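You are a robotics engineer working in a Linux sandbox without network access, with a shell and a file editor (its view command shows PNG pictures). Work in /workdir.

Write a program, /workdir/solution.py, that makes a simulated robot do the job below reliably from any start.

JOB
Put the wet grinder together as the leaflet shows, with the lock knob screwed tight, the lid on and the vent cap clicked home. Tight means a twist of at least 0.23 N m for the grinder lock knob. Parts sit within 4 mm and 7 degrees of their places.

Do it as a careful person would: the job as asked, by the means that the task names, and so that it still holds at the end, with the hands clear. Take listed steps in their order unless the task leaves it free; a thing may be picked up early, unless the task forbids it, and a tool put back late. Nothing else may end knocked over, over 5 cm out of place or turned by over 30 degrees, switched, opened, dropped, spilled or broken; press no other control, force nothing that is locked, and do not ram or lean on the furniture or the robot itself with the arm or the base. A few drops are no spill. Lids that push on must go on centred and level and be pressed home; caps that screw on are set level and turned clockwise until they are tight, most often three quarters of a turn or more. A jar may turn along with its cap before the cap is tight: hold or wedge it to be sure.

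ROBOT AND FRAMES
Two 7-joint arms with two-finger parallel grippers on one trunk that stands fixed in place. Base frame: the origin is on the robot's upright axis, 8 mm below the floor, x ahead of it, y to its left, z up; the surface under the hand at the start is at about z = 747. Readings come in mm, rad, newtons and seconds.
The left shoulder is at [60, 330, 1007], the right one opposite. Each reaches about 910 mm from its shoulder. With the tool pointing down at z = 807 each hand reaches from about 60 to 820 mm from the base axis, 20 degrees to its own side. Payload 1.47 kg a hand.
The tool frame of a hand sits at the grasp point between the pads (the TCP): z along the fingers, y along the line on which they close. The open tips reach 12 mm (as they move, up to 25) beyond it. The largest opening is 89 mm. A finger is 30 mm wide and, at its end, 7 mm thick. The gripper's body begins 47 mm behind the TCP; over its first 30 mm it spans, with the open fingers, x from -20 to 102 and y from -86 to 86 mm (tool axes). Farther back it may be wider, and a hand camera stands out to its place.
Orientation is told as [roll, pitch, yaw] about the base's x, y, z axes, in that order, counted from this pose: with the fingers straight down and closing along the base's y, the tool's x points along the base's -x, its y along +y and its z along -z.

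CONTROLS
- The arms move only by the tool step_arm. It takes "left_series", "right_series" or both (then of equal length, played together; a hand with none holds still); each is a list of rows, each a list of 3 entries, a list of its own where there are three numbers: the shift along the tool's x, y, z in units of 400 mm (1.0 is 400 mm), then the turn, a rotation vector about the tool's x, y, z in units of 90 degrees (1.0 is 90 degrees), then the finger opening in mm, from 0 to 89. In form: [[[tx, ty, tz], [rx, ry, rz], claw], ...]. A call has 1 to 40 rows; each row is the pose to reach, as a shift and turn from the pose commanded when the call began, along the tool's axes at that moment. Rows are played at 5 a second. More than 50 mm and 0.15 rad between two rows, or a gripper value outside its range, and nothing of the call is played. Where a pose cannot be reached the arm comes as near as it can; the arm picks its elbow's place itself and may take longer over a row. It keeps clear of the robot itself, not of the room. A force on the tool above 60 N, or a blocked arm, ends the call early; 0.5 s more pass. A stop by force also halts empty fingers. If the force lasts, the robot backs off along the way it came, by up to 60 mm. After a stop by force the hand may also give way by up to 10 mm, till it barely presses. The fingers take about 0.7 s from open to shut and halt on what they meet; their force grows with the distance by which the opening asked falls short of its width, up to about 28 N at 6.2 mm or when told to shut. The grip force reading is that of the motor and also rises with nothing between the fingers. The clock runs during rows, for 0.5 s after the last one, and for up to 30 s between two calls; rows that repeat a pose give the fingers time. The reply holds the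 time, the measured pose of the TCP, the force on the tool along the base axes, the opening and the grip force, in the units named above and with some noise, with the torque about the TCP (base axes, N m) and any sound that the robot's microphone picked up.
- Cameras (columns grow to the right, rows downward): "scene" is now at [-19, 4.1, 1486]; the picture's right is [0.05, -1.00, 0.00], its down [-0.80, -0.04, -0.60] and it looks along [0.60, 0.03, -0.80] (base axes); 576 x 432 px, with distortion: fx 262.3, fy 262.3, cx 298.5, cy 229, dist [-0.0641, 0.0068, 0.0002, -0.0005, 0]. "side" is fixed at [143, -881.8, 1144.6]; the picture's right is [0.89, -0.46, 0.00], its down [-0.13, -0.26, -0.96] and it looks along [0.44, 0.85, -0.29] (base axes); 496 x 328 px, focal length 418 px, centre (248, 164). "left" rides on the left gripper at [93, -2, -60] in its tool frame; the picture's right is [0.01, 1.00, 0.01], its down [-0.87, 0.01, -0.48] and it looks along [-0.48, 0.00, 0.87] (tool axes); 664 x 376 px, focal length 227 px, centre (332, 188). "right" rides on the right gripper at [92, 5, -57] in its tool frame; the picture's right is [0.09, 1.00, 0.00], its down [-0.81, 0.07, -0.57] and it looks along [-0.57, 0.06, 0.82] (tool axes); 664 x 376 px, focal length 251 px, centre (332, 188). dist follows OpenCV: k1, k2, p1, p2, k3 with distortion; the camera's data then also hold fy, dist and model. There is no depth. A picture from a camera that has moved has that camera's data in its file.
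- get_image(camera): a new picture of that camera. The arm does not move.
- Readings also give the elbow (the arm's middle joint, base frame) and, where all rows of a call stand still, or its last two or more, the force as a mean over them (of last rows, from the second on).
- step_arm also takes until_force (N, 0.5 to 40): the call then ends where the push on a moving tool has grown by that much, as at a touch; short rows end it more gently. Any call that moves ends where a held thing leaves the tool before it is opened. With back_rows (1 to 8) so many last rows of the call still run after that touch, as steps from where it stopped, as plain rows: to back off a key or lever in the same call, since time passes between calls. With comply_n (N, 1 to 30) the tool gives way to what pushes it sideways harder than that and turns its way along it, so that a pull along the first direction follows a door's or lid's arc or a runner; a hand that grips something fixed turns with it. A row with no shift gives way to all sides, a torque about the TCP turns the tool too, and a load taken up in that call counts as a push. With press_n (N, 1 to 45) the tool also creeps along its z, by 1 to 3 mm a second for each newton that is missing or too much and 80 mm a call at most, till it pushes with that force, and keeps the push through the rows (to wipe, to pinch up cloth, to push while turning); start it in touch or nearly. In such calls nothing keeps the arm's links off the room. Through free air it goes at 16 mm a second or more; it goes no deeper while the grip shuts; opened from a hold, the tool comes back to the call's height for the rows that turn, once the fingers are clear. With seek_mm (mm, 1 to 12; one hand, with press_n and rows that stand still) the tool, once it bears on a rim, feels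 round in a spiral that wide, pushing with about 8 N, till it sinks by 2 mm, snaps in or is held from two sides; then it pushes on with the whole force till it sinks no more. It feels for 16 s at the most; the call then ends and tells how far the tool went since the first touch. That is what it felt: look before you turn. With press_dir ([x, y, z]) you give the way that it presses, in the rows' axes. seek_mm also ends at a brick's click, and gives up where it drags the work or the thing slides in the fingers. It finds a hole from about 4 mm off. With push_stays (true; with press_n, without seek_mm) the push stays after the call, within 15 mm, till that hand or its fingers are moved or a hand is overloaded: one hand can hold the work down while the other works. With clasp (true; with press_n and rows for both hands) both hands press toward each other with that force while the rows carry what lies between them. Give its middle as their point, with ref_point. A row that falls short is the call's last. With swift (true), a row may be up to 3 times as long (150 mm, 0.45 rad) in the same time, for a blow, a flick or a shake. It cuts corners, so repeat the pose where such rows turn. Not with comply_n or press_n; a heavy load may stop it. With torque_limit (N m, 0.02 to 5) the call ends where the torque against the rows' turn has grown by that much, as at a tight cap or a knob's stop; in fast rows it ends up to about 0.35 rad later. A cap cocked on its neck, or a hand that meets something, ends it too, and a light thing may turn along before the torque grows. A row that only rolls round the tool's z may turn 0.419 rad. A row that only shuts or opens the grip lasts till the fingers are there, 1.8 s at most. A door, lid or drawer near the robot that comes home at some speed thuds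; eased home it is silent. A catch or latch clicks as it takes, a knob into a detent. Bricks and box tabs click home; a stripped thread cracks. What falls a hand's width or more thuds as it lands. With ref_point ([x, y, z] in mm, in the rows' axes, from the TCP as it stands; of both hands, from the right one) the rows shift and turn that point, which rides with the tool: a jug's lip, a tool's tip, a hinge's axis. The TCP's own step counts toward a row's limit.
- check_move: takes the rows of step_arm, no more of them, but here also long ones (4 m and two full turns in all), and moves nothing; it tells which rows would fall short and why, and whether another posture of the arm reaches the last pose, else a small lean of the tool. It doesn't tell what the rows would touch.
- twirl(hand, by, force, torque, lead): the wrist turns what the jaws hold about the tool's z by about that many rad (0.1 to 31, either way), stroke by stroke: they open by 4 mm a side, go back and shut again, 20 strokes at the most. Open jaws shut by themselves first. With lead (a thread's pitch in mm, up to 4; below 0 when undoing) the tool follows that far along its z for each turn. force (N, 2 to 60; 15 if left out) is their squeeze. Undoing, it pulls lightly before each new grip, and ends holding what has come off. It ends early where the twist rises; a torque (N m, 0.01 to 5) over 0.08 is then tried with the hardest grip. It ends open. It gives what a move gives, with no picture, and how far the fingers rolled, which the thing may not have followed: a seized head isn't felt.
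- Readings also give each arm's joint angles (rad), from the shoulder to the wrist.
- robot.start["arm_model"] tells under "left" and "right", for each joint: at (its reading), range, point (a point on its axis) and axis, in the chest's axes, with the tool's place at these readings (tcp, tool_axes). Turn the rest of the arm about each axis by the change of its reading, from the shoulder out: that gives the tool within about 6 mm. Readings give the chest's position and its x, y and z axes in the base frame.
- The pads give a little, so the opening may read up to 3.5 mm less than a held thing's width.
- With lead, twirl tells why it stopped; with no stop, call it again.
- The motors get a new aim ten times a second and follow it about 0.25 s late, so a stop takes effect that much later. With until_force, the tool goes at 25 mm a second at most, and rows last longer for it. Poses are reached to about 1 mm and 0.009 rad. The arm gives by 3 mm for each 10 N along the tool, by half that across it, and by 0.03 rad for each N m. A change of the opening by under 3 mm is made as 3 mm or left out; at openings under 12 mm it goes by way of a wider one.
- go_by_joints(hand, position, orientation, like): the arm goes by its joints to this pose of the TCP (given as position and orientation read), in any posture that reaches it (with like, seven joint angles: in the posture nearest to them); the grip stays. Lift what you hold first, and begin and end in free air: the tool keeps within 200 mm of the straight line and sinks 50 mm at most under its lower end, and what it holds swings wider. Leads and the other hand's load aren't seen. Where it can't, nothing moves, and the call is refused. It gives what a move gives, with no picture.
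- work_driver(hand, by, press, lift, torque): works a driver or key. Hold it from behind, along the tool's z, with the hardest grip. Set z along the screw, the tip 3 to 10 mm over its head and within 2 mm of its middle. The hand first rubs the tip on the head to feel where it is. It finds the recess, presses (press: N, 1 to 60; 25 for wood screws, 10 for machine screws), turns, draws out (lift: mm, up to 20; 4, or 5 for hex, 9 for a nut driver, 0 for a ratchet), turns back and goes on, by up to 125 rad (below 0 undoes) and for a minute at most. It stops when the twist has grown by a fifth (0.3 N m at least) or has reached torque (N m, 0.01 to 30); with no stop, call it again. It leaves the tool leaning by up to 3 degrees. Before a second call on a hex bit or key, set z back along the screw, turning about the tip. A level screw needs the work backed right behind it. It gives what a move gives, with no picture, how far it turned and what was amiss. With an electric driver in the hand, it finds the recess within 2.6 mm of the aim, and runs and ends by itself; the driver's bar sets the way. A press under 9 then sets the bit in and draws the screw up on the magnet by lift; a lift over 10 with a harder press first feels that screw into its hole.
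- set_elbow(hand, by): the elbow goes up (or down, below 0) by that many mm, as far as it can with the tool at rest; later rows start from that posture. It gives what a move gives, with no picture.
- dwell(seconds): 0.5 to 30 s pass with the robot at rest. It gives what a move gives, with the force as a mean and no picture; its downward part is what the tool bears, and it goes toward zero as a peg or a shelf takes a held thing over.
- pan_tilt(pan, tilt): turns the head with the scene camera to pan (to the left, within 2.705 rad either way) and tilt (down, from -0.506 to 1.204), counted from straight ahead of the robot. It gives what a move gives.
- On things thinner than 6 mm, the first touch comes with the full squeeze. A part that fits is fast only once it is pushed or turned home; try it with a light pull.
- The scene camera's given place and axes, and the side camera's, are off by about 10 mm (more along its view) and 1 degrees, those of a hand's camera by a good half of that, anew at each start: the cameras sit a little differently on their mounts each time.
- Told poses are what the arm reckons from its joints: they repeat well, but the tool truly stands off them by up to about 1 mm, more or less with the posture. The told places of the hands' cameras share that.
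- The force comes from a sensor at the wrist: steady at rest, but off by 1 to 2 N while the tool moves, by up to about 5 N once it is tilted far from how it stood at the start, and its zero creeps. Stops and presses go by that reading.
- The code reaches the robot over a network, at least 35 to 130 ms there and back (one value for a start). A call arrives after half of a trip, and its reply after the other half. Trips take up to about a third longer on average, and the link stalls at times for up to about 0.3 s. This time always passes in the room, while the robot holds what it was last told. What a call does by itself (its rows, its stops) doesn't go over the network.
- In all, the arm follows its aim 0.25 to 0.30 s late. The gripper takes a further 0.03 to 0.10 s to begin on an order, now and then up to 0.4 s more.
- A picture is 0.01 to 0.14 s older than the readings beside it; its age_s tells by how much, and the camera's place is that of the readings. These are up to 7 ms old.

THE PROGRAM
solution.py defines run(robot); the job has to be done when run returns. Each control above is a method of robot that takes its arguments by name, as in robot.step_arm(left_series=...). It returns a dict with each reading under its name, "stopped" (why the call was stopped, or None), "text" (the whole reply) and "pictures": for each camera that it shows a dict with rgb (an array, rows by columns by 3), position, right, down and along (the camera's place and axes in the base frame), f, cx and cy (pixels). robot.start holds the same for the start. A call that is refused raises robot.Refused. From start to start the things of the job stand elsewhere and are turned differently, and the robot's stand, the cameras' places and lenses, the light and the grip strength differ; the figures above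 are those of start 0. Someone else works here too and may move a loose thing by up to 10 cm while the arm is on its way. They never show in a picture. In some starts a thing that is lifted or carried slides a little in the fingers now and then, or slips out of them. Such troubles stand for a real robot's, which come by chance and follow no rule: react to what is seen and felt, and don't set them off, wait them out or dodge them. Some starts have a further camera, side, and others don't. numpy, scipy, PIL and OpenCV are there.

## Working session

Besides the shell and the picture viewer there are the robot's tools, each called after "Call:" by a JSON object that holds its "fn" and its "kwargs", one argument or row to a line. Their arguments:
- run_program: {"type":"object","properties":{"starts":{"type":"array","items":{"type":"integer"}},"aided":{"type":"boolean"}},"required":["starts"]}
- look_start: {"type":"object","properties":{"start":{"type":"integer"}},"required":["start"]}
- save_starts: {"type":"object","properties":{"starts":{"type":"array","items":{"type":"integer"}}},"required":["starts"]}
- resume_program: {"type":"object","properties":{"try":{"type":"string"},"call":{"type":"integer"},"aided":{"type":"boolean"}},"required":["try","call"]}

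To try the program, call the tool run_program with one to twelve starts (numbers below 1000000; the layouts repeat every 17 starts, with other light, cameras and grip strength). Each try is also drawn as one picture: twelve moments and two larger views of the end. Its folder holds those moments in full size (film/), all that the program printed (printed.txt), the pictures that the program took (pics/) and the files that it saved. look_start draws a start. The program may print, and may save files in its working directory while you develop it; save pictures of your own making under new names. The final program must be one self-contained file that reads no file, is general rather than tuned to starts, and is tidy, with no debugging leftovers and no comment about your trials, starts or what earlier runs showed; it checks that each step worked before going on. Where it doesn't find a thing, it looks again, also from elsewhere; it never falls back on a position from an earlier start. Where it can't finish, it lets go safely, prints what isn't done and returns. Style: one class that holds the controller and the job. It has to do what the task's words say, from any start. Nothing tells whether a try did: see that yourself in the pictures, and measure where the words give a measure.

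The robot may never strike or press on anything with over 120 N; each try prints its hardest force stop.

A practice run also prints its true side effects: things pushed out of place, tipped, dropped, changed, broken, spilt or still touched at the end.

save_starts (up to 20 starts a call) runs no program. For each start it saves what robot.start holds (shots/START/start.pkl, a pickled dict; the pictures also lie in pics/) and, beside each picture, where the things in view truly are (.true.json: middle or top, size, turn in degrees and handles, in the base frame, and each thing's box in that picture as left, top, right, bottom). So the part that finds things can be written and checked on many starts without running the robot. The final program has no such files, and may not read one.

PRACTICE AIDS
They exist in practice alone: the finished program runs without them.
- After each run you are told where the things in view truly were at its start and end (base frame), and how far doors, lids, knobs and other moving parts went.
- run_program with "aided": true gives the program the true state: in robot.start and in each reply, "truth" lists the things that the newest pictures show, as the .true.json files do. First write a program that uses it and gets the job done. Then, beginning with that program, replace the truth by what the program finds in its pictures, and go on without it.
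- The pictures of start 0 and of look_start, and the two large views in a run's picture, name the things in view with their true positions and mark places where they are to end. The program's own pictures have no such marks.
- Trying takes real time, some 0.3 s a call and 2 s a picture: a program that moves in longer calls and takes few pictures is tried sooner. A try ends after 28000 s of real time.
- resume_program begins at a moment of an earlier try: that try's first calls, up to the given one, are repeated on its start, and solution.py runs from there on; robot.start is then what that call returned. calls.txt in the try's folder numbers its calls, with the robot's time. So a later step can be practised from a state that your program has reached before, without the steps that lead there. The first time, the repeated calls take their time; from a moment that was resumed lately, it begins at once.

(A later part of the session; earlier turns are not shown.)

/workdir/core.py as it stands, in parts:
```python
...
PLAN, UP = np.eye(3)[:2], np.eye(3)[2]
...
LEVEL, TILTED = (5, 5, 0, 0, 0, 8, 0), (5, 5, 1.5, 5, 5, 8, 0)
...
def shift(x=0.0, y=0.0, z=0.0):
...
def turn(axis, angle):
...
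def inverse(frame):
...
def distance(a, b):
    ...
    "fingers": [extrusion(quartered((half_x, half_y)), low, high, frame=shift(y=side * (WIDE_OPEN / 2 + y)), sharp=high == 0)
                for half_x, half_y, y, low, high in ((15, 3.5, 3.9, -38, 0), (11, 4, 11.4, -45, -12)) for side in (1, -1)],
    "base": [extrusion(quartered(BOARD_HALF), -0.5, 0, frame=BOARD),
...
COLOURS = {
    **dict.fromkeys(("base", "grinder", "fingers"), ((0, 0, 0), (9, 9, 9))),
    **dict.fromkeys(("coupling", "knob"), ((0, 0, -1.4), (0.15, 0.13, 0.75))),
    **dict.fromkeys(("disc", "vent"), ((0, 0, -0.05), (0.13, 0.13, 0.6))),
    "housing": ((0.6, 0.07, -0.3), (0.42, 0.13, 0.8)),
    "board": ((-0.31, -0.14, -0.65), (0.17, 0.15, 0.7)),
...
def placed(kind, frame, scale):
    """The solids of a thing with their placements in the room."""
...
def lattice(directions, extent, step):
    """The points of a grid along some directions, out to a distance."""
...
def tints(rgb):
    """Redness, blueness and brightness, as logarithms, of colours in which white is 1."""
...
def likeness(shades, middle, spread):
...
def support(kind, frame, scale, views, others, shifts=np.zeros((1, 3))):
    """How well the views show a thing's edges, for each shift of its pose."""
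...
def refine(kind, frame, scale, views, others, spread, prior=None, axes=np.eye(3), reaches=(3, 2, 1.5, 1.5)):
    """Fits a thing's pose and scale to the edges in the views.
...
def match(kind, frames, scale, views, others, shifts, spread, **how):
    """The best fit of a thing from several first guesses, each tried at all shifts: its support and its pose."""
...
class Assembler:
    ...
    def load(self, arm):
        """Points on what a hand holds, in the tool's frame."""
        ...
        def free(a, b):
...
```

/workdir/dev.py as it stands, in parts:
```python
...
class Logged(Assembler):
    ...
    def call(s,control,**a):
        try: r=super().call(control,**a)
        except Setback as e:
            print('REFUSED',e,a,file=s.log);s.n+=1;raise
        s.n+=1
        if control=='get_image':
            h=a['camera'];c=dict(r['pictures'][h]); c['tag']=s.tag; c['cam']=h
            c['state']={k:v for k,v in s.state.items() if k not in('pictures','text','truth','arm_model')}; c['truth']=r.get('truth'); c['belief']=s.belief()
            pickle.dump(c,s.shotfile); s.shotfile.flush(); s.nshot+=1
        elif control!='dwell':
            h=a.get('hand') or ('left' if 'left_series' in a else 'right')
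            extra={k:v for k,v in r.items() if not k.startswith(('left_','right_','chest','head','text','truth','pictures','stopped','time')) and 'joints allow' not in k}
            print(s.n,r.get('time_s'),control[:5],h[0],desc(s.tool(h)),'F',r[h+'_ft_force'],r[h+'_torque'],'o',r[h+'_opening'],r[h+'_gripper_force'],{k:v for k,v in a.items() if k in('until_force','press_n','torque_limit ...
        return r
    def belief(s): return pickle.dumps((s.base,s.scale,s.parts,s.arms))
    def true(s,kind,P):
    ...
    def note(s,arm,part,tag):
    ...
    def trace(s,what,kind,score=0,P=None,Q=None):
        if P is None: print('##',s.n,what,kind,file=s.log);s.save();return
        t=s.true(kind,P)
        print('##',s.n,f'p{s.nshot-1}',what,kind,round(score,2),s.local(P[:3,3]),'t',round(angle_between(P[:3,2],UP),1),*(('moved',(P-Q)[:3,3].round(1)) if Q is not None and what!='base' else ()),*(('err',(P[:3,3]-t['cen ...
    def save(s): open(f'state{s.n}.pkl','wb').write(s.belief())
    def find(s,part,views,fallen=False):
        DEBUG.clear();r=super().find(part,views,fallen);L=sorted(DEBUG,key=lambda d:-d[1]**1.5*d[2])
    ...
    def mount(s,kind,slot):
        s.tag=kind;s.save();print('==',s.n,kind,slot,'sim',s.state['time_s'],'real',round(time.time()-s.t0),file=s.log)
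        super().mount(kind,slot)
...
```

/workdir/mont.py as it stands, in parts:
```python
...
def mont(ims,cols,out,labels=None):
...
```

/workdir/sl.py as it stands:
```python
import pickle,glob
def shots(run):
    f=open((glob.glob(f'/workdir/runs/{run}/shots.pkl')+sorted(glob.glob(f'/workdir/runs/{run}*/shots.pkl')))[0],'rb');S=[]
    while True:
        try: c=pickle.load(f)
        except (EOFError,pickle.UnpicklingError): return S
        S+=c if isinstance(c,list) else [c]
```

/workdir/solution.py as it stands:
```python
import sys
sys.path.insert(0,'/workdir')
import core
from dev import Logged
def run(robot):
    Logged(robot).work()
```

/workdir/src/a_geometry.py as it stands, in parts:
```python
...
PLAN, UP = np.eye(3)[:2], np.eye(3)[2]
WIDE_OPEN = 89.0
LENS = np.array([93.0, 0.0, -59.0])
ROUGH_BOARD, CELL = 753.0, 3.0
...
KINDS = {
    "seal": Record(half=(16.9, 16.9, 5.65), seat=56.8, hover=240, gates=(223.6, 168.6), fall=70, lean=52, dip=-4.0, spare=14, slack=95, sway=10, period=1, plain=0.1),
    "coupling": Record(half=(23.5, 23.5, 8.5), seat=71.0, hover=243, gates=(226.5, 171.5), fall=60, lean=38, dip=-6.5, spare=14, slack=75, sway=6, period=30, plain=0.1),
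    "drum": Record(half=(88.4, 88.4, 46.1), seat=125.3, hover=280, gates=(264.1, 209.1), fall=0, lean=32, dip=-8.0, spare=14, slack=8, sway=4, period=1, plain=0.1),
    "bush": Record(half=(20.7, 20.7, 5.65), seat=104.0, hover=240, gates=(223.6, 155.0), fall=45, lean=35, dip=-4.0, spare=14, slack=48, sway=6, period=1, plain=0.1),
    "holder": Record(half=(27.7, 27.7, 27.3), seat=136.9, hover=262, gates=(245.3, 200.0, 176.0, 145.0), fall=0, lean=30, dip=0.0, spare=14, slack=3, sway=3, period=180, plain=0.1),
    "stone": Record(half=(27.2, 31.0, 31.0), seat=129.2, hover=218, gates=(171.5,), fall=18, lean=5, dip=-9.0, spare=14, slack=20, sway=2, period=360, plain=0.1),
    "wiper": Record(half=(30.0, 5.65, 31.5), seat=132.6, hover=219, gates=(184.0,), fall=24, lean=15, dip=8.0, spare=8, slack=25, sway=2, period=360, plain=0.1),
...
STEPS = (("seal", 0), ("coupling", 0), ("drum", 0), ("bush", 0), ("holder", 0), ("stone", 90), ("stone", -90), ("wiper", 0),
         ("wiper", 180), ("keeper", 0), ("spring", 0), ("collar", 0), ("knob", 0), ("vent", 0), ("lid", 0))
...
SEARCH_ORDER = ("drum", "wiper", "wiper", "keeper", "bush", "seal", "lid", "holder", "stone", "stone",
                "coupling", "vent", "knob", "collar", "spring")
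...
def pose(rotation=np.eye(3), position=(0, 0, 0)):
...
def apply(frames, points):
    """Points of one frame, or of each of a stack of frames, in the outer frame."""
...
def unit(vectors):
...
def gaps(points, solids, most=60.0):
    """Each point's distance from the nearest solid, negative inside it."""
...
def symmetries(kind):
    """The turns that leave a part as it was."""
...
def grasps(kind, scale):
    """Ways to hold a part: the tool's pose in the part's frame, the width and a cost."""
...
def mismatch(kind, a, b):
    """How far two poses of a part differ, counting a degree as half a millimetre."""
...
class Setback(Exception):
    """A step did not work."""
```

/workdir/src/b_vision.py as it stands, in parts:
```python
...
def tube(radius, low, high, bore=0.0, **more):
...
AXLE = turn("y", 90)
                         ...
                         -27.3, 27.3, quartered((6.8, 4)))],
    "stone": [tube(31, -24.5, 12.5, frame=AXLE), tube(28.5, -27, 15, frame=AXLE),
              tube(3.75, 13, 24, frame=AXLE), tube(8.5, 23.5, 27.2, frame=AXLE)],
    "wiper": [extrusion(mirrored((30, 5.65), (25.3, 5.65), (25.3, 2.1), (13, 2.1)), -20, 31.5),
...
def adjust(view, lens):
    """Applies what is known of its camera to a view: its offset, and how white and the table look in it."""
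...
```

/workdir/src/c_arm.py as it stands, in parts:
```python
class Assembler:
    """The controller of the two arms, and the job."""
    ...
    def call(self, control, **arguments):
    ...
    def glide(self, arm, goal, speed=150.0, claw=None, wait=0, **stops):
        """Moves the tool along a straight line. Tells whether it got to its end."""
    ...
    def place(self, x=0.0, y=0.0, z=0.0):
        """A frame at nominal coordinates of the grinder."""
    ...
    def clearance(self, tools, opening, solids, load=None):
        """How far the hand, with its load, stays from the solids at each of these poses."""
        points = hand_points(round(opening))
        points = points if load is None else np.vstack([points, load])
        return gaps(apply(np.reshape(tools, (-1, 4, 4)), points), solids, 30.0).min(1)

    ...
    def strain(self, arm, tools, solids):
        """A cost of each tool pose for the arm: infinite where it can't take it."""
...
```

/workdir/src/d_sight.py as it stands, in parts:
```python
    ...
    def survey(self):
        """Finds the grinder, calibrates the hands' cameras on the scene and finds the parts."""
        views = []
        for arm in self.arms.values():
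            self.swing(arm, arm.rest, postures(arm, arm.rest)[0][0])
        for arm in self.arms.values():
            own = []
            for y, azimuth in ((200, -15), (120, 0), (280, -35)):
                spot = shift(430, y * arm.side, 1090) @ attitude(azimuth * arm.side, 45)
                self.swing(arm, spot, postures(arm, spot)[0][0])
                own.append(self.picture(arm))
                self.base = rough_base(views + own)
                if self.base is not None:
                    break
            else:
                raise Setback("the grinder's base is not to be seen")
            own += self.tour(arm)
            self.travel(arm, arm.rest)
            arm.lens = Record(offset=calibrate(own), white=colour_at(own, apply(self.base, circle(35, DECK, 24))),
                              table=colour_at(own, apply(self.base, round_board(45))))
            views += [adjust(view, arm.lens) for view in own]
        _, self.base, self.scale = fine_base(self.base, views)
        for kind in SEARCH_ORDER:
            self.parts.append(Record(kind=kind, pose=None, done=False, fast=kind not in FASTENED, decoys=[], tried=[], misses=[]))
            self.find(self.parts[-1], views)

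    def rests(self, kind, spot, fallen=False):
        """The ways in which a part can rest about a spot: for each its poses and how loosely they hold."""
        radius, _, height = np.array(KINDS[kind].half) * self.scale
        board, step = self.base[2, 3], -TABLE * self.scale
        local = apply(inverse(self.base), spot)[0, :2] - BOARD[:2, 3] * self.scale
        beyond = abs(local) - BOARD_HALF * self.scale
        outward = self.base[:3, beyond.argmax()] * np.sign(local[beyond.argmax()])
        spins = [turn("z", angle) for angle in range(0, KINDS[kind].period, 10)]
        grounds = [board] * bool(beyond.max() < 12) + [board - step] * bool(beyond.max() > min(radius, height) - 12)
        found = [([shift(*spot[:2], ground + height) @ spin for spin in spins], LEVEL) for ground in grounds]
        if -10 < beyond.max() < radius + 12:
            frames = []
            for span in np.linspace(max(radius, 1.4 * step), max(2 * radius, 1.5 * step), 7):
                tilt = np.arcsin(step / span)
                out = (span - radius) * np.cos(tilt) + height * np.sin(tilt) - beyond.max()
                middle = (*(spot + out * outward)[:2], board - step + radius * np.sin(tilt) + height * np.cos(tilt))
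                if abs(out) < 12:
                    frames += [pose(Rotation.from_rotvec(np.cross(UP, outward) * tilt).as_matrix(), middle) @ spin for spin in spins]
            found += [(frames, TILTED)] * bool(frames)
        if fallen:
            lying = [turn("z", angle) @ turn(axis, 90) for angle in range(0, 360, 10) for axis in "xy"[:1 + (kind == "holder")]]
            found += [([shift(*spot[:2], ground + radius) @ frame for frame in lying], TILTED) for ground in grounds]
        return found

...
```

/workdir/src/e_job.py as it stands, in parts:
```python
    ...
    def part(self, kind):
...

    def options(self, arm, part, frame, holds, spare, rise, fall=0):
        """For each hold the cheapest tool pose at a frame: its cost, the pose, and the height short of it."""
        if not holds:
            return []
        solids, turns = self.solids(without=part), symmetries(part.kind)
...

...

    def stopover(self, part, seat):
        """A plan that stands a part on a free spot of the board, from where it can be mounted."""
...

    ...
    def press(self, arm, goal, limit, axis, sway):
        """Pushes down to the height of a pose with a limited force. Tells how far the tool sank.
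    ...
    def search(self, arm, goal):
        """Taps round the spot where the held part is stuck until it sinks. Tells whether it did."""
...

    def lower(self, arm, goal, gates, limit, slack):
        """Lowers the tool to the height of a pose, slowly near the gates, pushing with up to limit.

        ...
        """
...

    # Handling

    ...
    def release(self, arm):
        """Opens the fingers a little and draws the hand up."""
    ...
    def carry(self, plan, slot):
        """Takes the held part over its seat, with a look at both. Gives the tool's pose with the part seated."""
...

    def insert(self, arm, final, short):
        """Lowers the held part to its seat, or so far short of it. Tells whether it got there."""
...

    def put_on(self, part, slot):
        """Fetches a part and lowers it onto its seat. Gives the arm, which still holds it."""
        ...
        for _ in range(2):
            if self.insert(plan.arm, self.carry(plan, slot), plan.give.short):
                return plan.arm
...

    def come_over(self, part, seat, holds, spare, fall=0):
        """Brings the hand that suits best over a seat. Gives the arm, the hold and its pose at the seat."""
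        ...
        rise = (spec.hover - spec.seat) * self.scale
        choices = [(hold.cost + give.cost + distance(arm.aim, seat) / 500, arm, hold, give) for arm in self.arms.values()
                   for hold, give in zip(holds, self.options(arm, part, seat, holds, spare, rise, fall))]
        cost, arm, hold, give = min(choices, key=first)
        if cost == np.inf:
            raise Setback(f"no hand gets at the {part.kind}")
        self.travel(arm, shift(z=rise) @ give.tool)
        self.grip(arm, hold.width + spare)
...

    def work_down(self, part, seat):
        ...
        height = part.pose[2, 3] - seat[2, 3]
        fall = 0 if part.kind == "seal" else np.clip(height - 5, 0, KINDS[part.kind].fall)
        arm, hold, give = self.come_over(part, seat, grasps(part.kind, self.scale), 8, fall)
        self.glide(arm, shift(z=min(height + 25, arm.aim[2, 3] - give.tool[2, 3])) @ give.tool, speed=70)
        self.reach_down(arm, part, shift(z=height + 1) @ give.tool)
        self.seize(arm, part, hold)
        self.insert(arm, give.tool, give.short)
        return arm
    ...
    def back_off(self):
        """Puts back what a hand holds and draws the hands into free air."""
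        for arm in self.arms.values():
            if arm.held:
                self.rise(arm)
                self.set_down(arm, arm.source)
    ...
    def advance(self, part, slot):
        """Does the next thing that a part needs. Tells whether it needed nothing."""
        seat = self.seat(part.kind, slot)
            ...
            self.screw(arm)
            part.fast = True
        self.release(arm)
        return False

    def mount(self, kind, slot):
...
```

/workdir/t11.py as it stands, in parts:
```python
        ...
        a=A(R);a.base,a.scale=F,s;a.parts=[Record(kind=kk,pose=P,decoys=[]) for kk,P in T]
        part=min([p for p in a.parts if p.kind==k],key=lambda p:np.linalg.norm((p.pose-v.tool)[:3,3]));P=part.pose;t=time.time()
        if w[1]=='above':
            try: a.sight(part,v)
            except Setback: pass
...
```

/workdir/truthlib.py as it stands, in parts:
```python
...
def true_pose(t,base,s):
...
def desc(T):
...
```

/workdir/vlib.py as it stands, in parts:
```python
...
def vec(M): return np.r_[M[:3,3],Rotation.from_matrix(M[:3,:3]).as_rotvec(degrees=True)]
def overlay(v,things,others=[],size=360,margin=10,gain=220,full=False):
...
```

```bash
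cd /workdir && sed -i 's/((15, 3.5, 3.9, -38, 0), (11, 4, 11.4, -45, -12))/((15, 3.5, 4.3, -38, 0), (11, 4, 11.8, -45, -12))/' src/b_vision.py && python build.py && cat > t14.py <<'E'
from vlib import *
import core
V,F,s=load('023_start0')
def mk(grey,sig,rough):
  def cues(view, kind):
    if kind not in view.cues:
        smooth = cv2.GaussianBlur(view.rgb, (0, 0), 0.7)
        colour = likeness(tints(smooth), *COLOURS[kind])
        channels = smooth @ np.float32([[grey, 0.7, -0.4], [grey, -0.7, -0.4], [grey, 0, 0.8]])
        if sig>0: channels[...,0]=cv2.GaussianBlur(channels[...,0],(0,0),sig)
        if sig<0: channels[...,0]=cv2.GaussianBlur(cv2.morphologyEx(channels[...,0],cv2.MORPH_CLOSE if rough else cv2.MORPH_OPEN,cv2.getStructuringElement(2,(-sig,-sig))),(0,0),.7)
        level = cv2.GaussianBlur(view.rgb.mean(2), (0, 0), 2) + 0.15
        dy, dx = (part / level[..., None] for part in np.gradient(channels, axis=(0, 1)))
        power = cv2.dilate((dx ** 2 + dy ** 2).sum(2), np.ones((3, 3))) + 0.035 ** 2
        weight = 0.25 + 0.75 * cv2.dilate(colour, np.ones((5, 5)))
        grain = np.dstack([(dx ** 2 - dy ** 2).sum(2), 2 * (dx * dy).sum(2)]) * (weight / power)[..., None]
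        view.cues = {kind: Record(colour=colour * view.free, channels=channels, level=level, weight=weight * view.free,grain=cv2.GaussianBlur(grain, (0, 0), 0.6) * view.free[..., None])}
    return view.cues[kind]
  return cues
for par in ((.06,0,0),(.33,0,0),(.33,1.5,0),(.33,-7,0),(.33,-7,1),(.2,-9,0)):
    core.cues=mk(*par);out=[]
    for n,slot in ((41,1),(42,1),(43,1),(47,-1),(48,-1),(47,1),(35,1),(41,-1),(37,0),(45,0),(40,0),(46,0)):
        v=V[n];v.cues={};B,s,parts,arms=pickle.loads(v.belief)
        if slot:
            B=refine('grinder',B,s,[v],placed('drum',B@shift(z=125.3),s),(5,5,0,0,0,.05,0))[0]
            oth=placed('base',B,s)[1:]+placed('drum',B@shift(z=125.3),s)+placed('holder',B@shift(z=136.9)@turn('z',90),s)
            P=B@shift(0,slot*46,129.2)@turn('z',-90*slot);H=np.arange(-6,46,.7)
            sc=support('stone',P,s,[v],oth,H[:,None]*UP);out.append('%.2f@%.1f'%(sc.max(),H[sc.argmax()]))
        else:
            P=shift(z=-1.3)@min([true_pose(t,B,s)[1] for t in v.truth if t['name']=='roller stone'],key=lambda P:distance(P,v.tool))
            sc,G=match('stone',[P],s,[v],[],lattice(PLAN,8,1),LEVEL);out.append('%.2f%s'%(sc,vec(inverse(P)@G)[:2].round(1)))
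    print(par,*out)
E
python t14.py
```

```text
(0.06, 0, 0) 0.11@4.5 0.09@3.8 0.13@4.5 0.07@4.5 0.08@-1.1 0.05@29.0 0.04@45.8 0.03@24.8 0.17[-1.7 -0.2] 0.18[-1.7 -0.8] 0.25[-0.6  0.3] 0.23[-2.  -0.6]
(0.33, 0, 0) 0.16@4.5 0.14@3.1 0.22@4.5 0.12@7.3 0.11@-1.1 0.07@10.8 0.05@34.6 0.02@45.8 0.17[-2.6 -0.4] 0.13[-3.  -1.9] 0.26[-0.1 -0.1] 0.21[-2.3  0.1]
(0.33, 1.5, 0) 0.25@4.5 0.18@3.8 0.30@4.5 0.14@15.0 0.13@3.8 0.11@5.2 0.08@22.0 0.02@45.8 0.21[-1.8 -0.5] 0.19[-1.9 -1.6] 0.32[-0.5 -0.3] 0.28[-2.1 -0.1]
(0.33, -7, 0) 0.22@4.5 0.11@4.5 0.24@4.5 0.10@15.0 0.11@5.2 0.08@5.2 0.10@10.1 0.02@45.8 0.19[-1.9 -0.4] 0.20[-1.9 -0.7] 0.30[-0.6 -0.4] 0.24[-2.1 -0.1]
(0.33, -7, 1) 0.16@0.3 0.13@2.4 0.18@3.8 0.09@12.2 0.12@0.3 0.08@4.5 0.04@45.8 0.02@43.0 0.22[-1.9 -0.5] 0.19[-1.9 -1.4] 0.30[-0.1 -0.2] 0.27[-2.1 -0.5]
(0.2, -9, 0) 0.19@4.5 0.14@3.8 0.21@4.5 0.09@5.2 0.08@-1.1 0.07@5.2 0.08@10.1 0.02@45.8 0.18[-1.9 -0.4] 0.20[-1.9 -0.7] 0.30[-0.7 -0.4] 0.25[-2.1 -0.1]
```

```bash
cd /workdir && cat > t15.py <<'E'
from vlib import *
V,F,s=load('023_start0');ims=[]
for n in (28,32,33,17,18,44,45,37):
    v=V[n];B,s,parts,arms=pickle.loads(v.belief)
    L=[true_pose(t,B,s)[1] for t in v.truth if t['name']=='roller stone']
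    if L: ims.append(overlay(v,[('stone',shift(z=-.8)@min(L,key=lambda P:distance(P,v.tool)),s)],size=400,margin=8))
mont(ims,4,'v/a.png')
E
python t15.py
```

```text
(no output)
```

View /workdir/v/a.png

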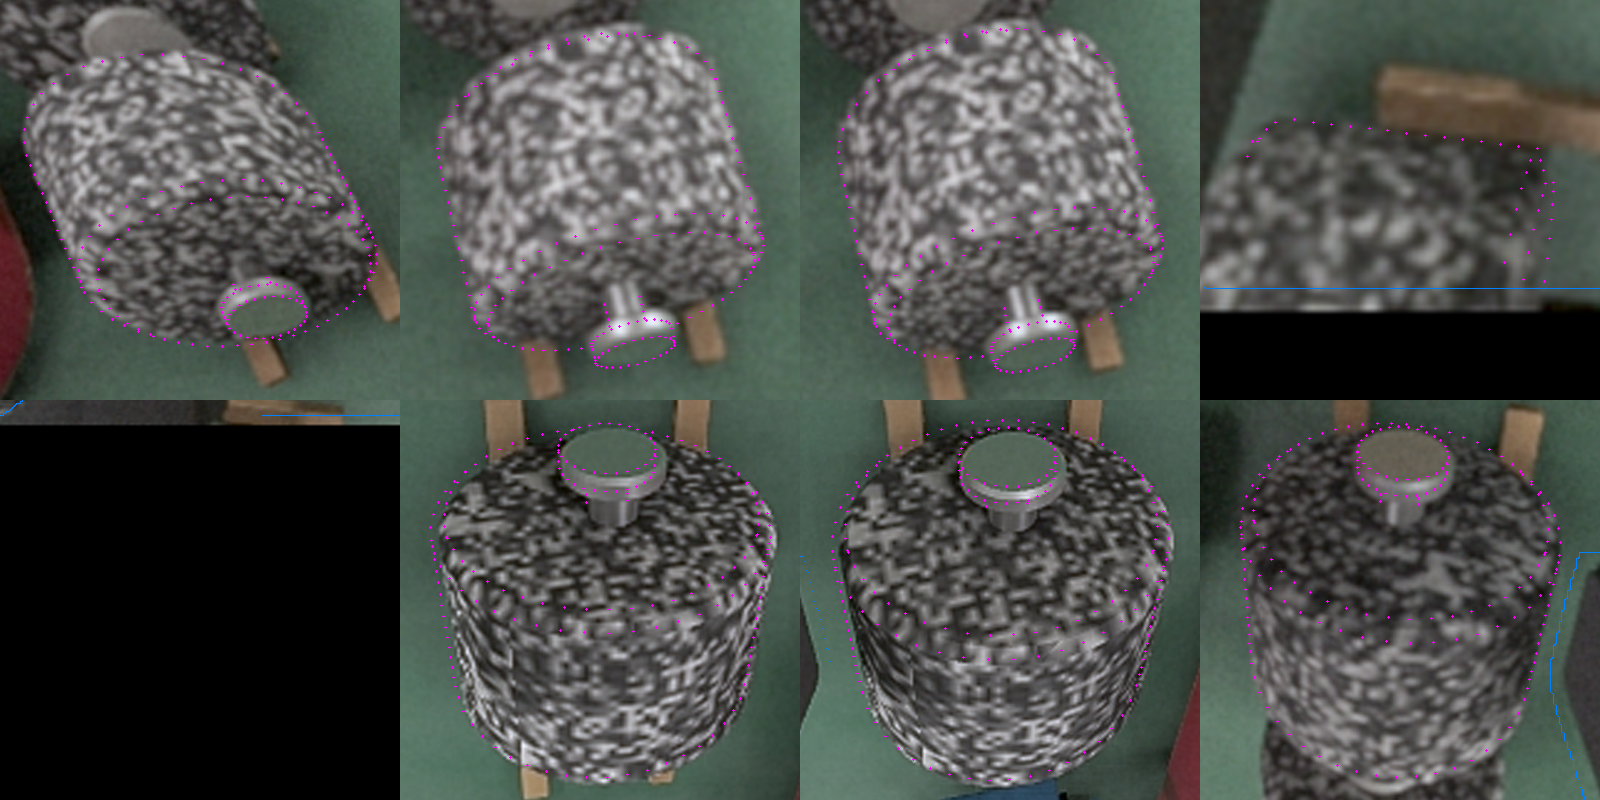

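```bash
cd /workdir && python - <<'E'
p='src/b_vision.py';s=open(p).read()
s=s.replace("tube(31, -24.5, 12.5, frame=AXLE), tube(28.5, -27, 15, frame=AXLE)","tube(30.8, -24.5, 11.3, frame=AXLE), tube(28.5, -27, 13.8, frame=AXLE)").replace("tube(8.5, 23.5, 27.2, frame=AXLE)","tube(9, 23, 26.8, frame=AXLE)")
open(p,'w').write(s)
p='src/a_geometry.py';s=open(p).read()
s=s.replace("gates=(171.5,), fall=18, lean=5, dip=-9.0, spare=14, slack=20","gates=(171.5,), fall=6, lean=5, dip=-9.0, spare=14, slack=7")
open(p,'w').write(s)
p='src/d_sight.py';s=open(p).read()
s=s.replace('''        for kind in SEARCH_ORDER:''','''        for arm in self.arms.values():
            self.level_camera(arm, [view for view in views if view.hand == arm.name])
        for kind in SEARCH_ORDER:''')
s=s.replace('''    def rests(self''','''    def level_camera(self, arm, views):
        """Corrects a camera's offset so that it sees the grinder at the height that both cameras agree on."""
        seen, _ = refine("base", self.base, self.scale, views, [], (9, 9, 9, 0, 0, 0, 0))
        upward = unit(np.mean([view.camera[2, :3] for view in views], 0))
        arm.lens.offset = arm.lens.offset @ shift(*upward * (self.base - seen)[2, 3])
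        for view in views:
            adjust(view, arm.lens)

    def rests(self''')
open(p,'w').write(s)
p='src/e_job.py';s=open(p).read()
a=s.index('    def options(');b=s.index('    def stopover(')
s=s[:a]+'''    def options(self, arm, part, frame, holds, rise):
        """For each hold the tool poses that it allows with the part at a frame, and what they cost the arm."""
        solids = self.solids(without=part)
        tools = frame @ symmetries(part.kind) @ np.array([hold.tool for hold in holds])[:, None]
        costs = np.where(tools[..., 2, 2] < -0.35, 0, np.inf)
        for height in (0, rise):
            some = np.isfinite(costs)
            if some.any():
                costs[some] = np.maximum(costs[some], self.strain(arm, shift(z=height) @ tools[some], solids))
        for hand, missed in part.misses:
            costs += (hand == arm.name) * (0.5 + 3 * (np.einsum("...ij,ij", tools[..., :3, :3], missed[:3, :3]) > 2.9))
        return [Record(tools=poses, costs=cost, width=hold.width, solids=solids) for poses, cost, hold in zip(tools, costs, holds)]

    def cheapest(self, option, spare, shorts=(0,), bound=np.inf):
        """The best of an option's tool poses that leaves the hand room: its cost, the pose, and the height short of it."""
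        best, opening = Record(cost=np.inf), min(option.width + spare, WIDE_OPEN)
        for k in np.argsort(option.costs):
            if option.costs[k] >= min(bound, best.cost):
                break
            raised = np.array([shift(z=short) for short in shorts]) @ option.tools[k]
            room = self.clearance(raised, opening, option.solids[2:])
            ground = np.minimum(*(self.clearance(raised, width, option.solids[:2]) for width in (option.width, opening)))
            costs = option.costs[k] + 3 * np.array(shorts) / max(*shorts, 1) + np.maximum(0, 8 - room) ** 2 / 15
            costs[(room < 1.5) | (ground < 0)] = np.inf
            if costs.min() < best.cost:
                best = Record(cost=costs.min(), tool=option.tools[k], short=shorts[costs.argmin()])
        return best

    def plan(self, part, source, target, mounting=True, like=None):
        """The best arm and hold to take a part from one pose to another, or None.

        With like, an earlier plan, only its arm and holds from its side are considered.
        """
        spec = KINDS[part.kind]
        rise, shorts = ((spec.hover - spec.seat) * self.scale, spec.shorts) if mounting else (50, (0,))
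        holds = [hold for hold in grasps(part.kind, self.scale) if not like or hold.side == like.hold.side]
        choices = [(hold.cost + takes.costs.min() + gives.costs.min(), arm, hold, takes, gives)
                   for arm in ([like.arm] if like else self.arms.values())
                   for hold, takes, gives in zip(holds, self.options(arm, part, source, holds, 50),
                                                 self.options(arm, part, target, holds, rise))]
        best, bound = None, np.inf
        for least, arm, hold, takes, gives in sorted(choices, key=first):
            if least >= bound:
                break
            take = self.cheapest(takes, spec.spare, bound=bound - hold.cost - gives.costs.min())
            if take.cost < np.inf:
                give = self.cheapest(gives, 6, shorts, bound - hold.cost - take.cost)
                if hold.cost + take.cost + give.cost < bound:
                    bound = hold.cost + take.cost + give.cost
                    best = Record(cost=bound, arm=arm, hold=hold, take=take, give=give, target=target)
        return best

'''+s[b:]
s=s.replace('''    def come_over(self, part, seat, holds, spare, fall=0):''','''    def come_over(self, part, seat, holds, spare, shorts=(0,)):''')
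s=s.replace('''        choices = [(hold.cost + give.cost + distance(arm.aim, seat) / 500, arm, hold, give) for arm in self.arms.values()
                   for hold, give in zip(holds, self.options(arm, part, seat, holds, spare, rise, fall))]
        cost, arm, hold, give = min(choices, key=first)
        if cost == np.inf:
            raise Setback(f"no hand gets at the {part.kind}")
''','''        best, bound = None, np.inf
        for arm in self.arms.values():
            for hold, gives in zip(holds, self.options(arm, part, seat, holds, rise)):
                extra = hold.cost + distance(arm.aim, seat) / 500
                give = self.cheapest(gives, spare, shorts, bound - extra)
                if give.cost + extra < bound:
                    best, bound = (arm, hold, give), give.cost + extra
        if not best:
            raise Setback(f"no hand gets at the {part.kind}")
        arm, hold, give = best
''')
s=s.replace('''        fall = 0 if part.kind == "seal" else np.clip(height - 5, 0, KINDS[part.kind].fall)
        arm, hold, give = self.come_over(part, seat, grasps(part.kind, self.scale), 8, fall)
''','''        shorts = [short for short in KINDS[part.kind].shorts if short <= max(height - 8, 0)]
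        arm, hold, give = self.come_over(part, seat, grasps(part.kind, self.scale), 8, shorts)
''')
a=s.index('    def lower(');b=s.index('    # Handling')
s=s[:a]+'''    def lower(self, arm, final, short):
        """Lowers the held part, slowly near its gates, to the tool's final pose or so far short of it.

        Tells whether it got far enough to be let go.
        """
        spec, seat = KINDS[arm.held.kind], final[2, 3]
        gates = [seat + (gate - spec.seat) * self.scale for gate in (*spec.gates, spec.seat)]
        goal = shift(z=short or -8) @ final
        for _ in range(40):
            height = arm.aim[2, 3]
            if height < goal[2, 3] + 0.5:
                return True
            near = [gate - 4 for gate in gates if gate - 3.5 < height <= gate + 3.5]
            end = max([goal[2, 3]] + (near or [gate + 3 for gate in gates if gate + 3.5 < height]))
            if self.glide(arm, pose(goal[:3, :3], (*arm.aim[:2, 3], end)), speed=7 if near else 25, until_force=3):
                continue
            if arm.aim[2, 3] < seat + min(spec.slack, 8) and spec.push <= GENTLE:
                return True
            sunk = self.press(arm, goal, spec.push, (goal @ arm.hold)[:3, 3], spec.sway)
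            if arm.aim[2, 3] < seat + (spec.slack if sunk < 1 else min(spec.slack, 8)):
                return True
            if sunk < 1 and not self.search(arm, goal):
                break
        return False

'''+s[b:]
a=s.index('    def insert(');b=s.index('    def put_on(')
s=s[:a]+s[b:]
s=s.replace("self.insert(plan.arm, self.carry(plan, slot), plan.give.short)","self.lower(plan.arm, self.carry(plan, slot), plan.give.short)").replace("self.insert(arm, give.tool, give.short)","self.lower(arm, give.tool, give.short)")
s=s.replace('''            part.fast = True
        self.release(arm)
        return False
''','''        part.fast = part.kind != "vent" or "snap" in self.heard
        self.release(arm)
        return part.kind == "stone" and mismatch(part.kind, part.pose, self.seat(part.kind, slot)) < 7.5
''').replace('"""Does the next thing that a part needs. Tells whether it needed nothing."""','''"""Does the next thing that a part needs. Tells whether it is known to be in place.

        A stone hardly shows against the drum's floor, so for it the depth that the hand felt counts.
        """''')
open(p,'w').write(s)
p='src/a_geometry.py';s=open(p).read()
import re
sh={'70':'(0, 70)','60':'(0, 12, 24, 36, 48, 60)','0':'(0,)','45':'(14, 21, 28, 36, 45)','6':'(0, 6)','24':'(0, 6, 12, 18, 24)'}
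s=re.sub(r'fall=(\d+)',lambda m:'shorts='+sh[m.group(1)],s)
for k in 'seal coupling drum bush holder stone wiper keeper spring collar knob lid vent'.split():
    s=re.sub(r'(    "%s": Record\(.*plain=0.1)\)'%k,r'\1, push=%s)'%dict(seal=22,vent=22,lid=10).get(k,'GENTLE'),s)
s=s.replace("WIDE_OPEN = 89.0\n","WIDE_OPEN, GENTLE = 89.0, 7.0\n")
open(p,'w').write(s)
p='src/c_arm.py';s=open(p).read()
s=s.replace('''        return gaps(apply(np.reshape(tools, (-1, 4, 4)), points), solids, 30.0).min(1)''','''        return gaps(apply(np.reshape(tools, (-1, 4, 4)), points), solids, 30.0).min(1)''')
open(p,'w').write(s)
p='dev.py';s=open(p).read()
s=s.replace('''        try: r=super().call(control,**a)
''','''        t=time.time()
        try: r=super().call(control,**a);s.tc=getattr(s,'tc',0)+time.time()-t
''').replace("'real',round(time.time()-s.t0),","'real',round(time.time()-s.t0),'calls',round(getattr(s,'tc',0)),")
s=s.replace('''        if P is None: print('##',s.n,what,kind,file=s.log);s.save();return
''','''        if P is None:
            print('##',s.n,what,kind,file=s.log);s.save();s.fails+=1
            if s.fails>=s.most: raise Setback('DEV STOP')
            return
''').replace("s.tag=kind;s.save()","s.tag=kind;s.fails=0;s.save()").replace("    def belief(s)",'''    most=3
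    def lower(s,arm,final,short):
        r=super().lower(arm,final,short);s.note(arm,arm.held,f'lowered {r} {arm.aim[2,3]-final[2,3]:.1f}/{short} {arm.name[0]} {desc(final).split("]")[1]}');return r
    def belief(s)''')
open(p,'w').write(s)
E
python build.py dev; cat > t16.py <<'E'
from vlib import *
class R: start=pickle.load(open('shots/0/start.pkl','rb'))
A=Assembler(R);A.base,A.scale,A.parts,A.arms=pickle.load(open(sys.argv[1],'rb'))
for k,slot in STEPS:
    seat=A.seat(k,slot);part=max((p for p in A.parts if p.kind==k and not p.done),key=lambda part:part.pose[:3,0]@seat[:3,0]+part.pose[1,3]/100)
    t=time.time();p=A.plan(part,part.pose,seat) or A.stopover(part,seat)
    print(k,round(time.time()-t,1),p.arm.name,round(p.cost,1),p.hold.side,p.hold.lean,desc(p.take.tool),desc(p.give.tool),p.give.short,p.target is seat)
    part.pose,part.done=seat,True
E
python t16.py runs/023_start4/state42.pkl
```

```text
seal 0.6 left 3.8 0 60 [404.6 258.9 767.9] az -105 lean 60 roll 0 [623.3  34.2 819.1] az -115 lean 60 roll 0 0 True
coupling 0.8 left 2.8 0 40 [374.7 368.8 759. ] az -109 lean 40 roll 0 [620.1  27.3 832.9] az -115 lean 40 roll 0 36 True
drum 0.5 left 0.9 0 35 [592.4 326.3 808.2] az 91 lean 35 roll -0 [611.8  28.2 887.6] az -55 lean 35 roll -0 0 True
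bush 1.1 left 21.3 0 -30 [292.6 322.5 760.9] az 17 lean -29 roll -1 [616.   18.4 869.2] az -115 lean -30 roll 0 14 True
holder 0.2 left 1.5 90 40 [318.8 225.8 794.6] az 77 lean 40 roll -0 [608.7  19.9 904.4] az 5 lean 40 roll -0 0 True
stone 1.6 left 0.9 0 0 [455.2   7.9 782.9] az -85 lean -0 roll -18 [613.3  62.1 881.8] az -85 lean 0 roll 0 0 True
stone 1.6 right 1.1 0 0 [447.2 107.1 783.2] az 96 lean 0 roll 12 [620.8 -20.7 881.8] az 95 lean 0 roll 0 0 True
wiper 0.2 left 0.7 180 10 [460.6 -60.9 807.7] az -165 lean 10 roll 0 [666.8  25.2 909. ] az 5 lean 10 roll 0 0 True
wiper 0.2 right 0.1 0 10 [ 464.7 -109.4  807.7] az 13 lean 10 roll -0 [560.3  15.6 909. ] az 5 lean 10 roll 0 0 True
keeper 0.5 right 1.9 0 30 [ 509.8 -277.6  769. ] az 105 lean 30 roll 0 [615.8  20.6 933.3] az 5 lean 30 roll -0 0 True
spring 0.6 right 2.1 0 28 [ 402.1 -353.   773.5] az 96 lean 28 roll -0 [612.5  17.4 948.2] az 35 lean 28 roll -0 0 True
collar 0.5 right 0.6 0 25 [ 408.1 -412.1  771.4] az -106 lean 25 roll 0 [616.2  20.1 966.8] az 35 lean 25 roll -0 0 True
knob 0.5 right 0.6 0 28 [ 395.8 -185.6  773.8] az 130 lean 28 roll -0 [611.7  16.9 979.7] az 35 lean 28 roll -0 0 True
vent 0.4 right 0.6 0 10 [ 548.9 -385.6  770.8] az 0 lean 10 roll -0 [ 628.1 -125.3  900.8] az 20 lean 10 roll -0 0 True
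lid 0.4 right 0.4 0 30 [ 678.7 -274.1  798.6] az -32 lean 30 roll -0 [614.6  19.  962.3] az 35 lean 30 roll -0 0 True
```

```bash
cd /workdir && wc -l src/*.py dev.py build.py && cat build.py dev.py && cat sm.sh lg.sh
```

```text
  278 src/a_geometry.py
  385 src/b_vision.py
  238 src/c_arm.py
  198 src/d_sight.py
  401 src/e_job.py
   57 dev.py
   10 build.py
 1567 total
import glob,re,sys
s=''.join(open(f).read() for f in sorted(glob.glob('/workdir/src/*.py')))
open('/workdir/core.py','w').write(s)
clean=''.join(l for l in s.splitlines(True) if not re.search(r'self\.note\(|self\.trace\(|DEBUG',l))
open('/workdir/final.py','w').write(clean)
mode=sys.argv[1] if len(sys.argv)>1 else None
head="import sys\nsys.path.insert(0,'/workdir')\nimport core\nfrom dev import Logged\ndef run(robot):\n"
if mode=='final': open('/workdir/solution.py','w').write(clean)
if mode=='dev': open('/workdir/solution.py','w').write(head+(f"    core.STEPS=core.STEPS[:{sys.argv[2]}]\n" if len(sys.argv)>2 else '')+"    Logged(robot).work()\n")
if mode=='resume': open('/workdir/solution.py','w').write(head+(f"    core.STEPS=core.STEPS[:{sys.argv[4]}]\n" if len(sys.argv)>4 else '')+f"    Logged(robot).resume({sys.argv[2]!r},{sys.argv[3]}).work()\n")
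import pickle,time,os
from truthlib import *
def vec(M): return np.r_[M[:3,3],Rotation.from_matrix(M[:3,:3]).as_rotvec(degrees=True)]
class Logged(Assembler):
    def __init__(s,robot):
        super().__init__(robot); s.log=open('log.txt','w',buffering=1); s.n=0; s.shotfile=open('shots.pkl','wb'); s.nshot=0; s.tag='survey'; s.t0=time.time()
    def read_arm(s,h):
        if 'arm_model' not in s.state: s.state['arm_model']=pickle.load(open('/workdir/shots/0/start.pkl','rb'))['arm_model']
        return super().read_arm(h)
    def call(s,control,**a):
        t=time.time()
        try: r=super().call(control,**a);s.tc=getattr(s,'tc',0)+time.time()-t
        except Setback as e:
            print('REFUSED',e,a,file=s.log);s.n+=1;raise
        s.n+=1
        if control=='get_image':
            h=a['camera'];c=dict(r['pictures'][h]); c['tag']=s.tag; c['cam']=h
            c['state']={k:v for k,v in s.state.items() if k not in('pictures','text','truth','arm_model')}; c['truth']=r.get('truth'); c['belief']=s.belief()
            pickle.dump(c,s.shotfile); s.shotfile.flush(); s.nshot+=1
        elif control!='dwell':
            h=a.get('hand') or ('left' if 'left_series' in a else 'right')
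            extra={k:v for k,v in r.items() if not k.startswith(('left_','right_','chest','head','text','truth','pictures','stopped','time')) and 'joints allow' not in k}
            print(s.n,r.get('time_s'),control[:5],h[0],desc(s.tool(h)),'F',r[h+'_ft_force'],r[h+'_torque'],'o',r[h+'_opening'],r[h+'_gripper_force'],{k:v for k,v in a.items() if k in('until_force','press_n','torque_limit','seek_mm')} or '',(r['stopped'] or '')[:90],extra or '',file=s.log)
        return r
    most=3
    def lower(s,arm,final,short):
        r=super().lower(arm,final,short);s.note(arm,arm.held,f'lowered {r} {arm.aim[2,3]-final[2,3]:.1f}/{short} {arm.name[0]} {desc(final).split("]")[1]}');return r
    def belief(s): return pickle.dumps((s.base,s.scale,s.parts,s.arms))
    def true(s,kind,P):
        T=[t for t in s.state.get('truth') or [] if NAMES.get(t['name'])==kind]
        return min(T,key=lambda t:np.linalg.norm(t['centre']-P[:3,3])) if T else None
    def local(s,p): return (apply(inverse(s.base),np.array([p],float))[0]/s.scale).round(1)
    def note(s,arm,part,tag):
        P=s.tool(arm.name)@arm.hold if arm.held else part.pose;t=s.true(part.kind,P)
        print('##',s.n,part.kind,tag,s.local(P[:3,3]),*(('err',(P[:3,3]-t['centre']).round(1),'tilt',t['tilt'],'yaw',t['yaw']) if t else ()),file=s.log)
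    def trace(s,what,kind,score=0,P=None,Q=None):
        if P is None:
            print('##',s.n,what,kind,file=s.log);s.save();s.fails+=1
            if s.fails>=s.most: raise Setback('DEV STOP')
            return
        t=s.true(kind,P)
        print('##',s.n,f'p{s.nshot-1}',what,kind,round(score,2),s.local(P[:3,3]),'t',round(angle_between(P[:3,2],UP),1),*(('moved',(P-Q)[:3,3].round(1)) if Q is not None and what!='base' else ()),*(('err',(P[:3,3]-t['centre']).round(1),'tilt',t['tilt']) if t else ()),*(('yaw',round(heading(P),1),t['yaw']) if t and kind in('holder','stone','wiper') else ()),file=s.log)
    def save(s): open(f'state{s.n}.pkl','wb').write(s.belief())
    def find(s,part,views,fallen=False):
        DEBUG.clear();r=super().find(part,views,fallen);L=sorted(DEBUG,key=lambda d:-d[1]**1.5*d[2])
        if r: s.trace('find w%.2f next%s'%(L[0][1],[(round(float(d[1]),2),round(float(d[2]),2)) for d in L if distance(d[3],part.pose)>20][:1]),part.kind,L[0][2],part.pose)
        else: print('##',s.n,'NOT FOUND',part.kind,[(round(d[1],2),round(d[2],2)) for d in L[:2]],file=s.log)
        return r
    def mount(s,kind,slot):
        s.tag=kind;s.fails=0;s.save();print('==',s.n,kind,slot,'sim',s.state['time_s'],'real',round(time.time()-s.t0),'calls',round(getattr(s,'tc',0)),file=s.log)
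        super().mount(kind,slot)
    def resume(s,run,n):
        import core
        s.base,s.scale,s.parts,s.arms=pickle.load(open(f'/workdir/runs/{run}/state{n}.pkl','rb'));s.n=n
        s.survey=lambda:None
        core.STEPS=core.STEPS[sum(p.done for p in s.parts):]
        return s
#!/bin/bash
# summary of a run
for d in /workdir/runs/$1*; do echo "--- $d"; grep -E "^(##|==|REFUSED)" $d/log.txt | sed -n "/${2:-^==}/,\$p" | grep -vE "${3:-lifted}" | sed -E 's/  +/ /g; s/\[ /[/g; s/ \]/]/g; s/^## //' | cut -c1-150; done
#!/bin/bash
# run from-regex to-regex
f=/workdir/runs/$1/log.txt; [ -f $f ] || f=$(ls /workdir/runs/$1*/log.txt | head -1)
sed -n "/$2/,/$3/p" $f | sed -E "s/stopped in row ([0-9]+) \([a-z ]*\): the force on the tool changed[a-z ;]*/STOP\1/; s/\{'until_force': ([0-9.]*)\}/u\1/; s/step_ //; s/ lean / /; s/ roll / /; s/, /,/g; s/  +/ /g" | cut -c1-${4:-170}
```

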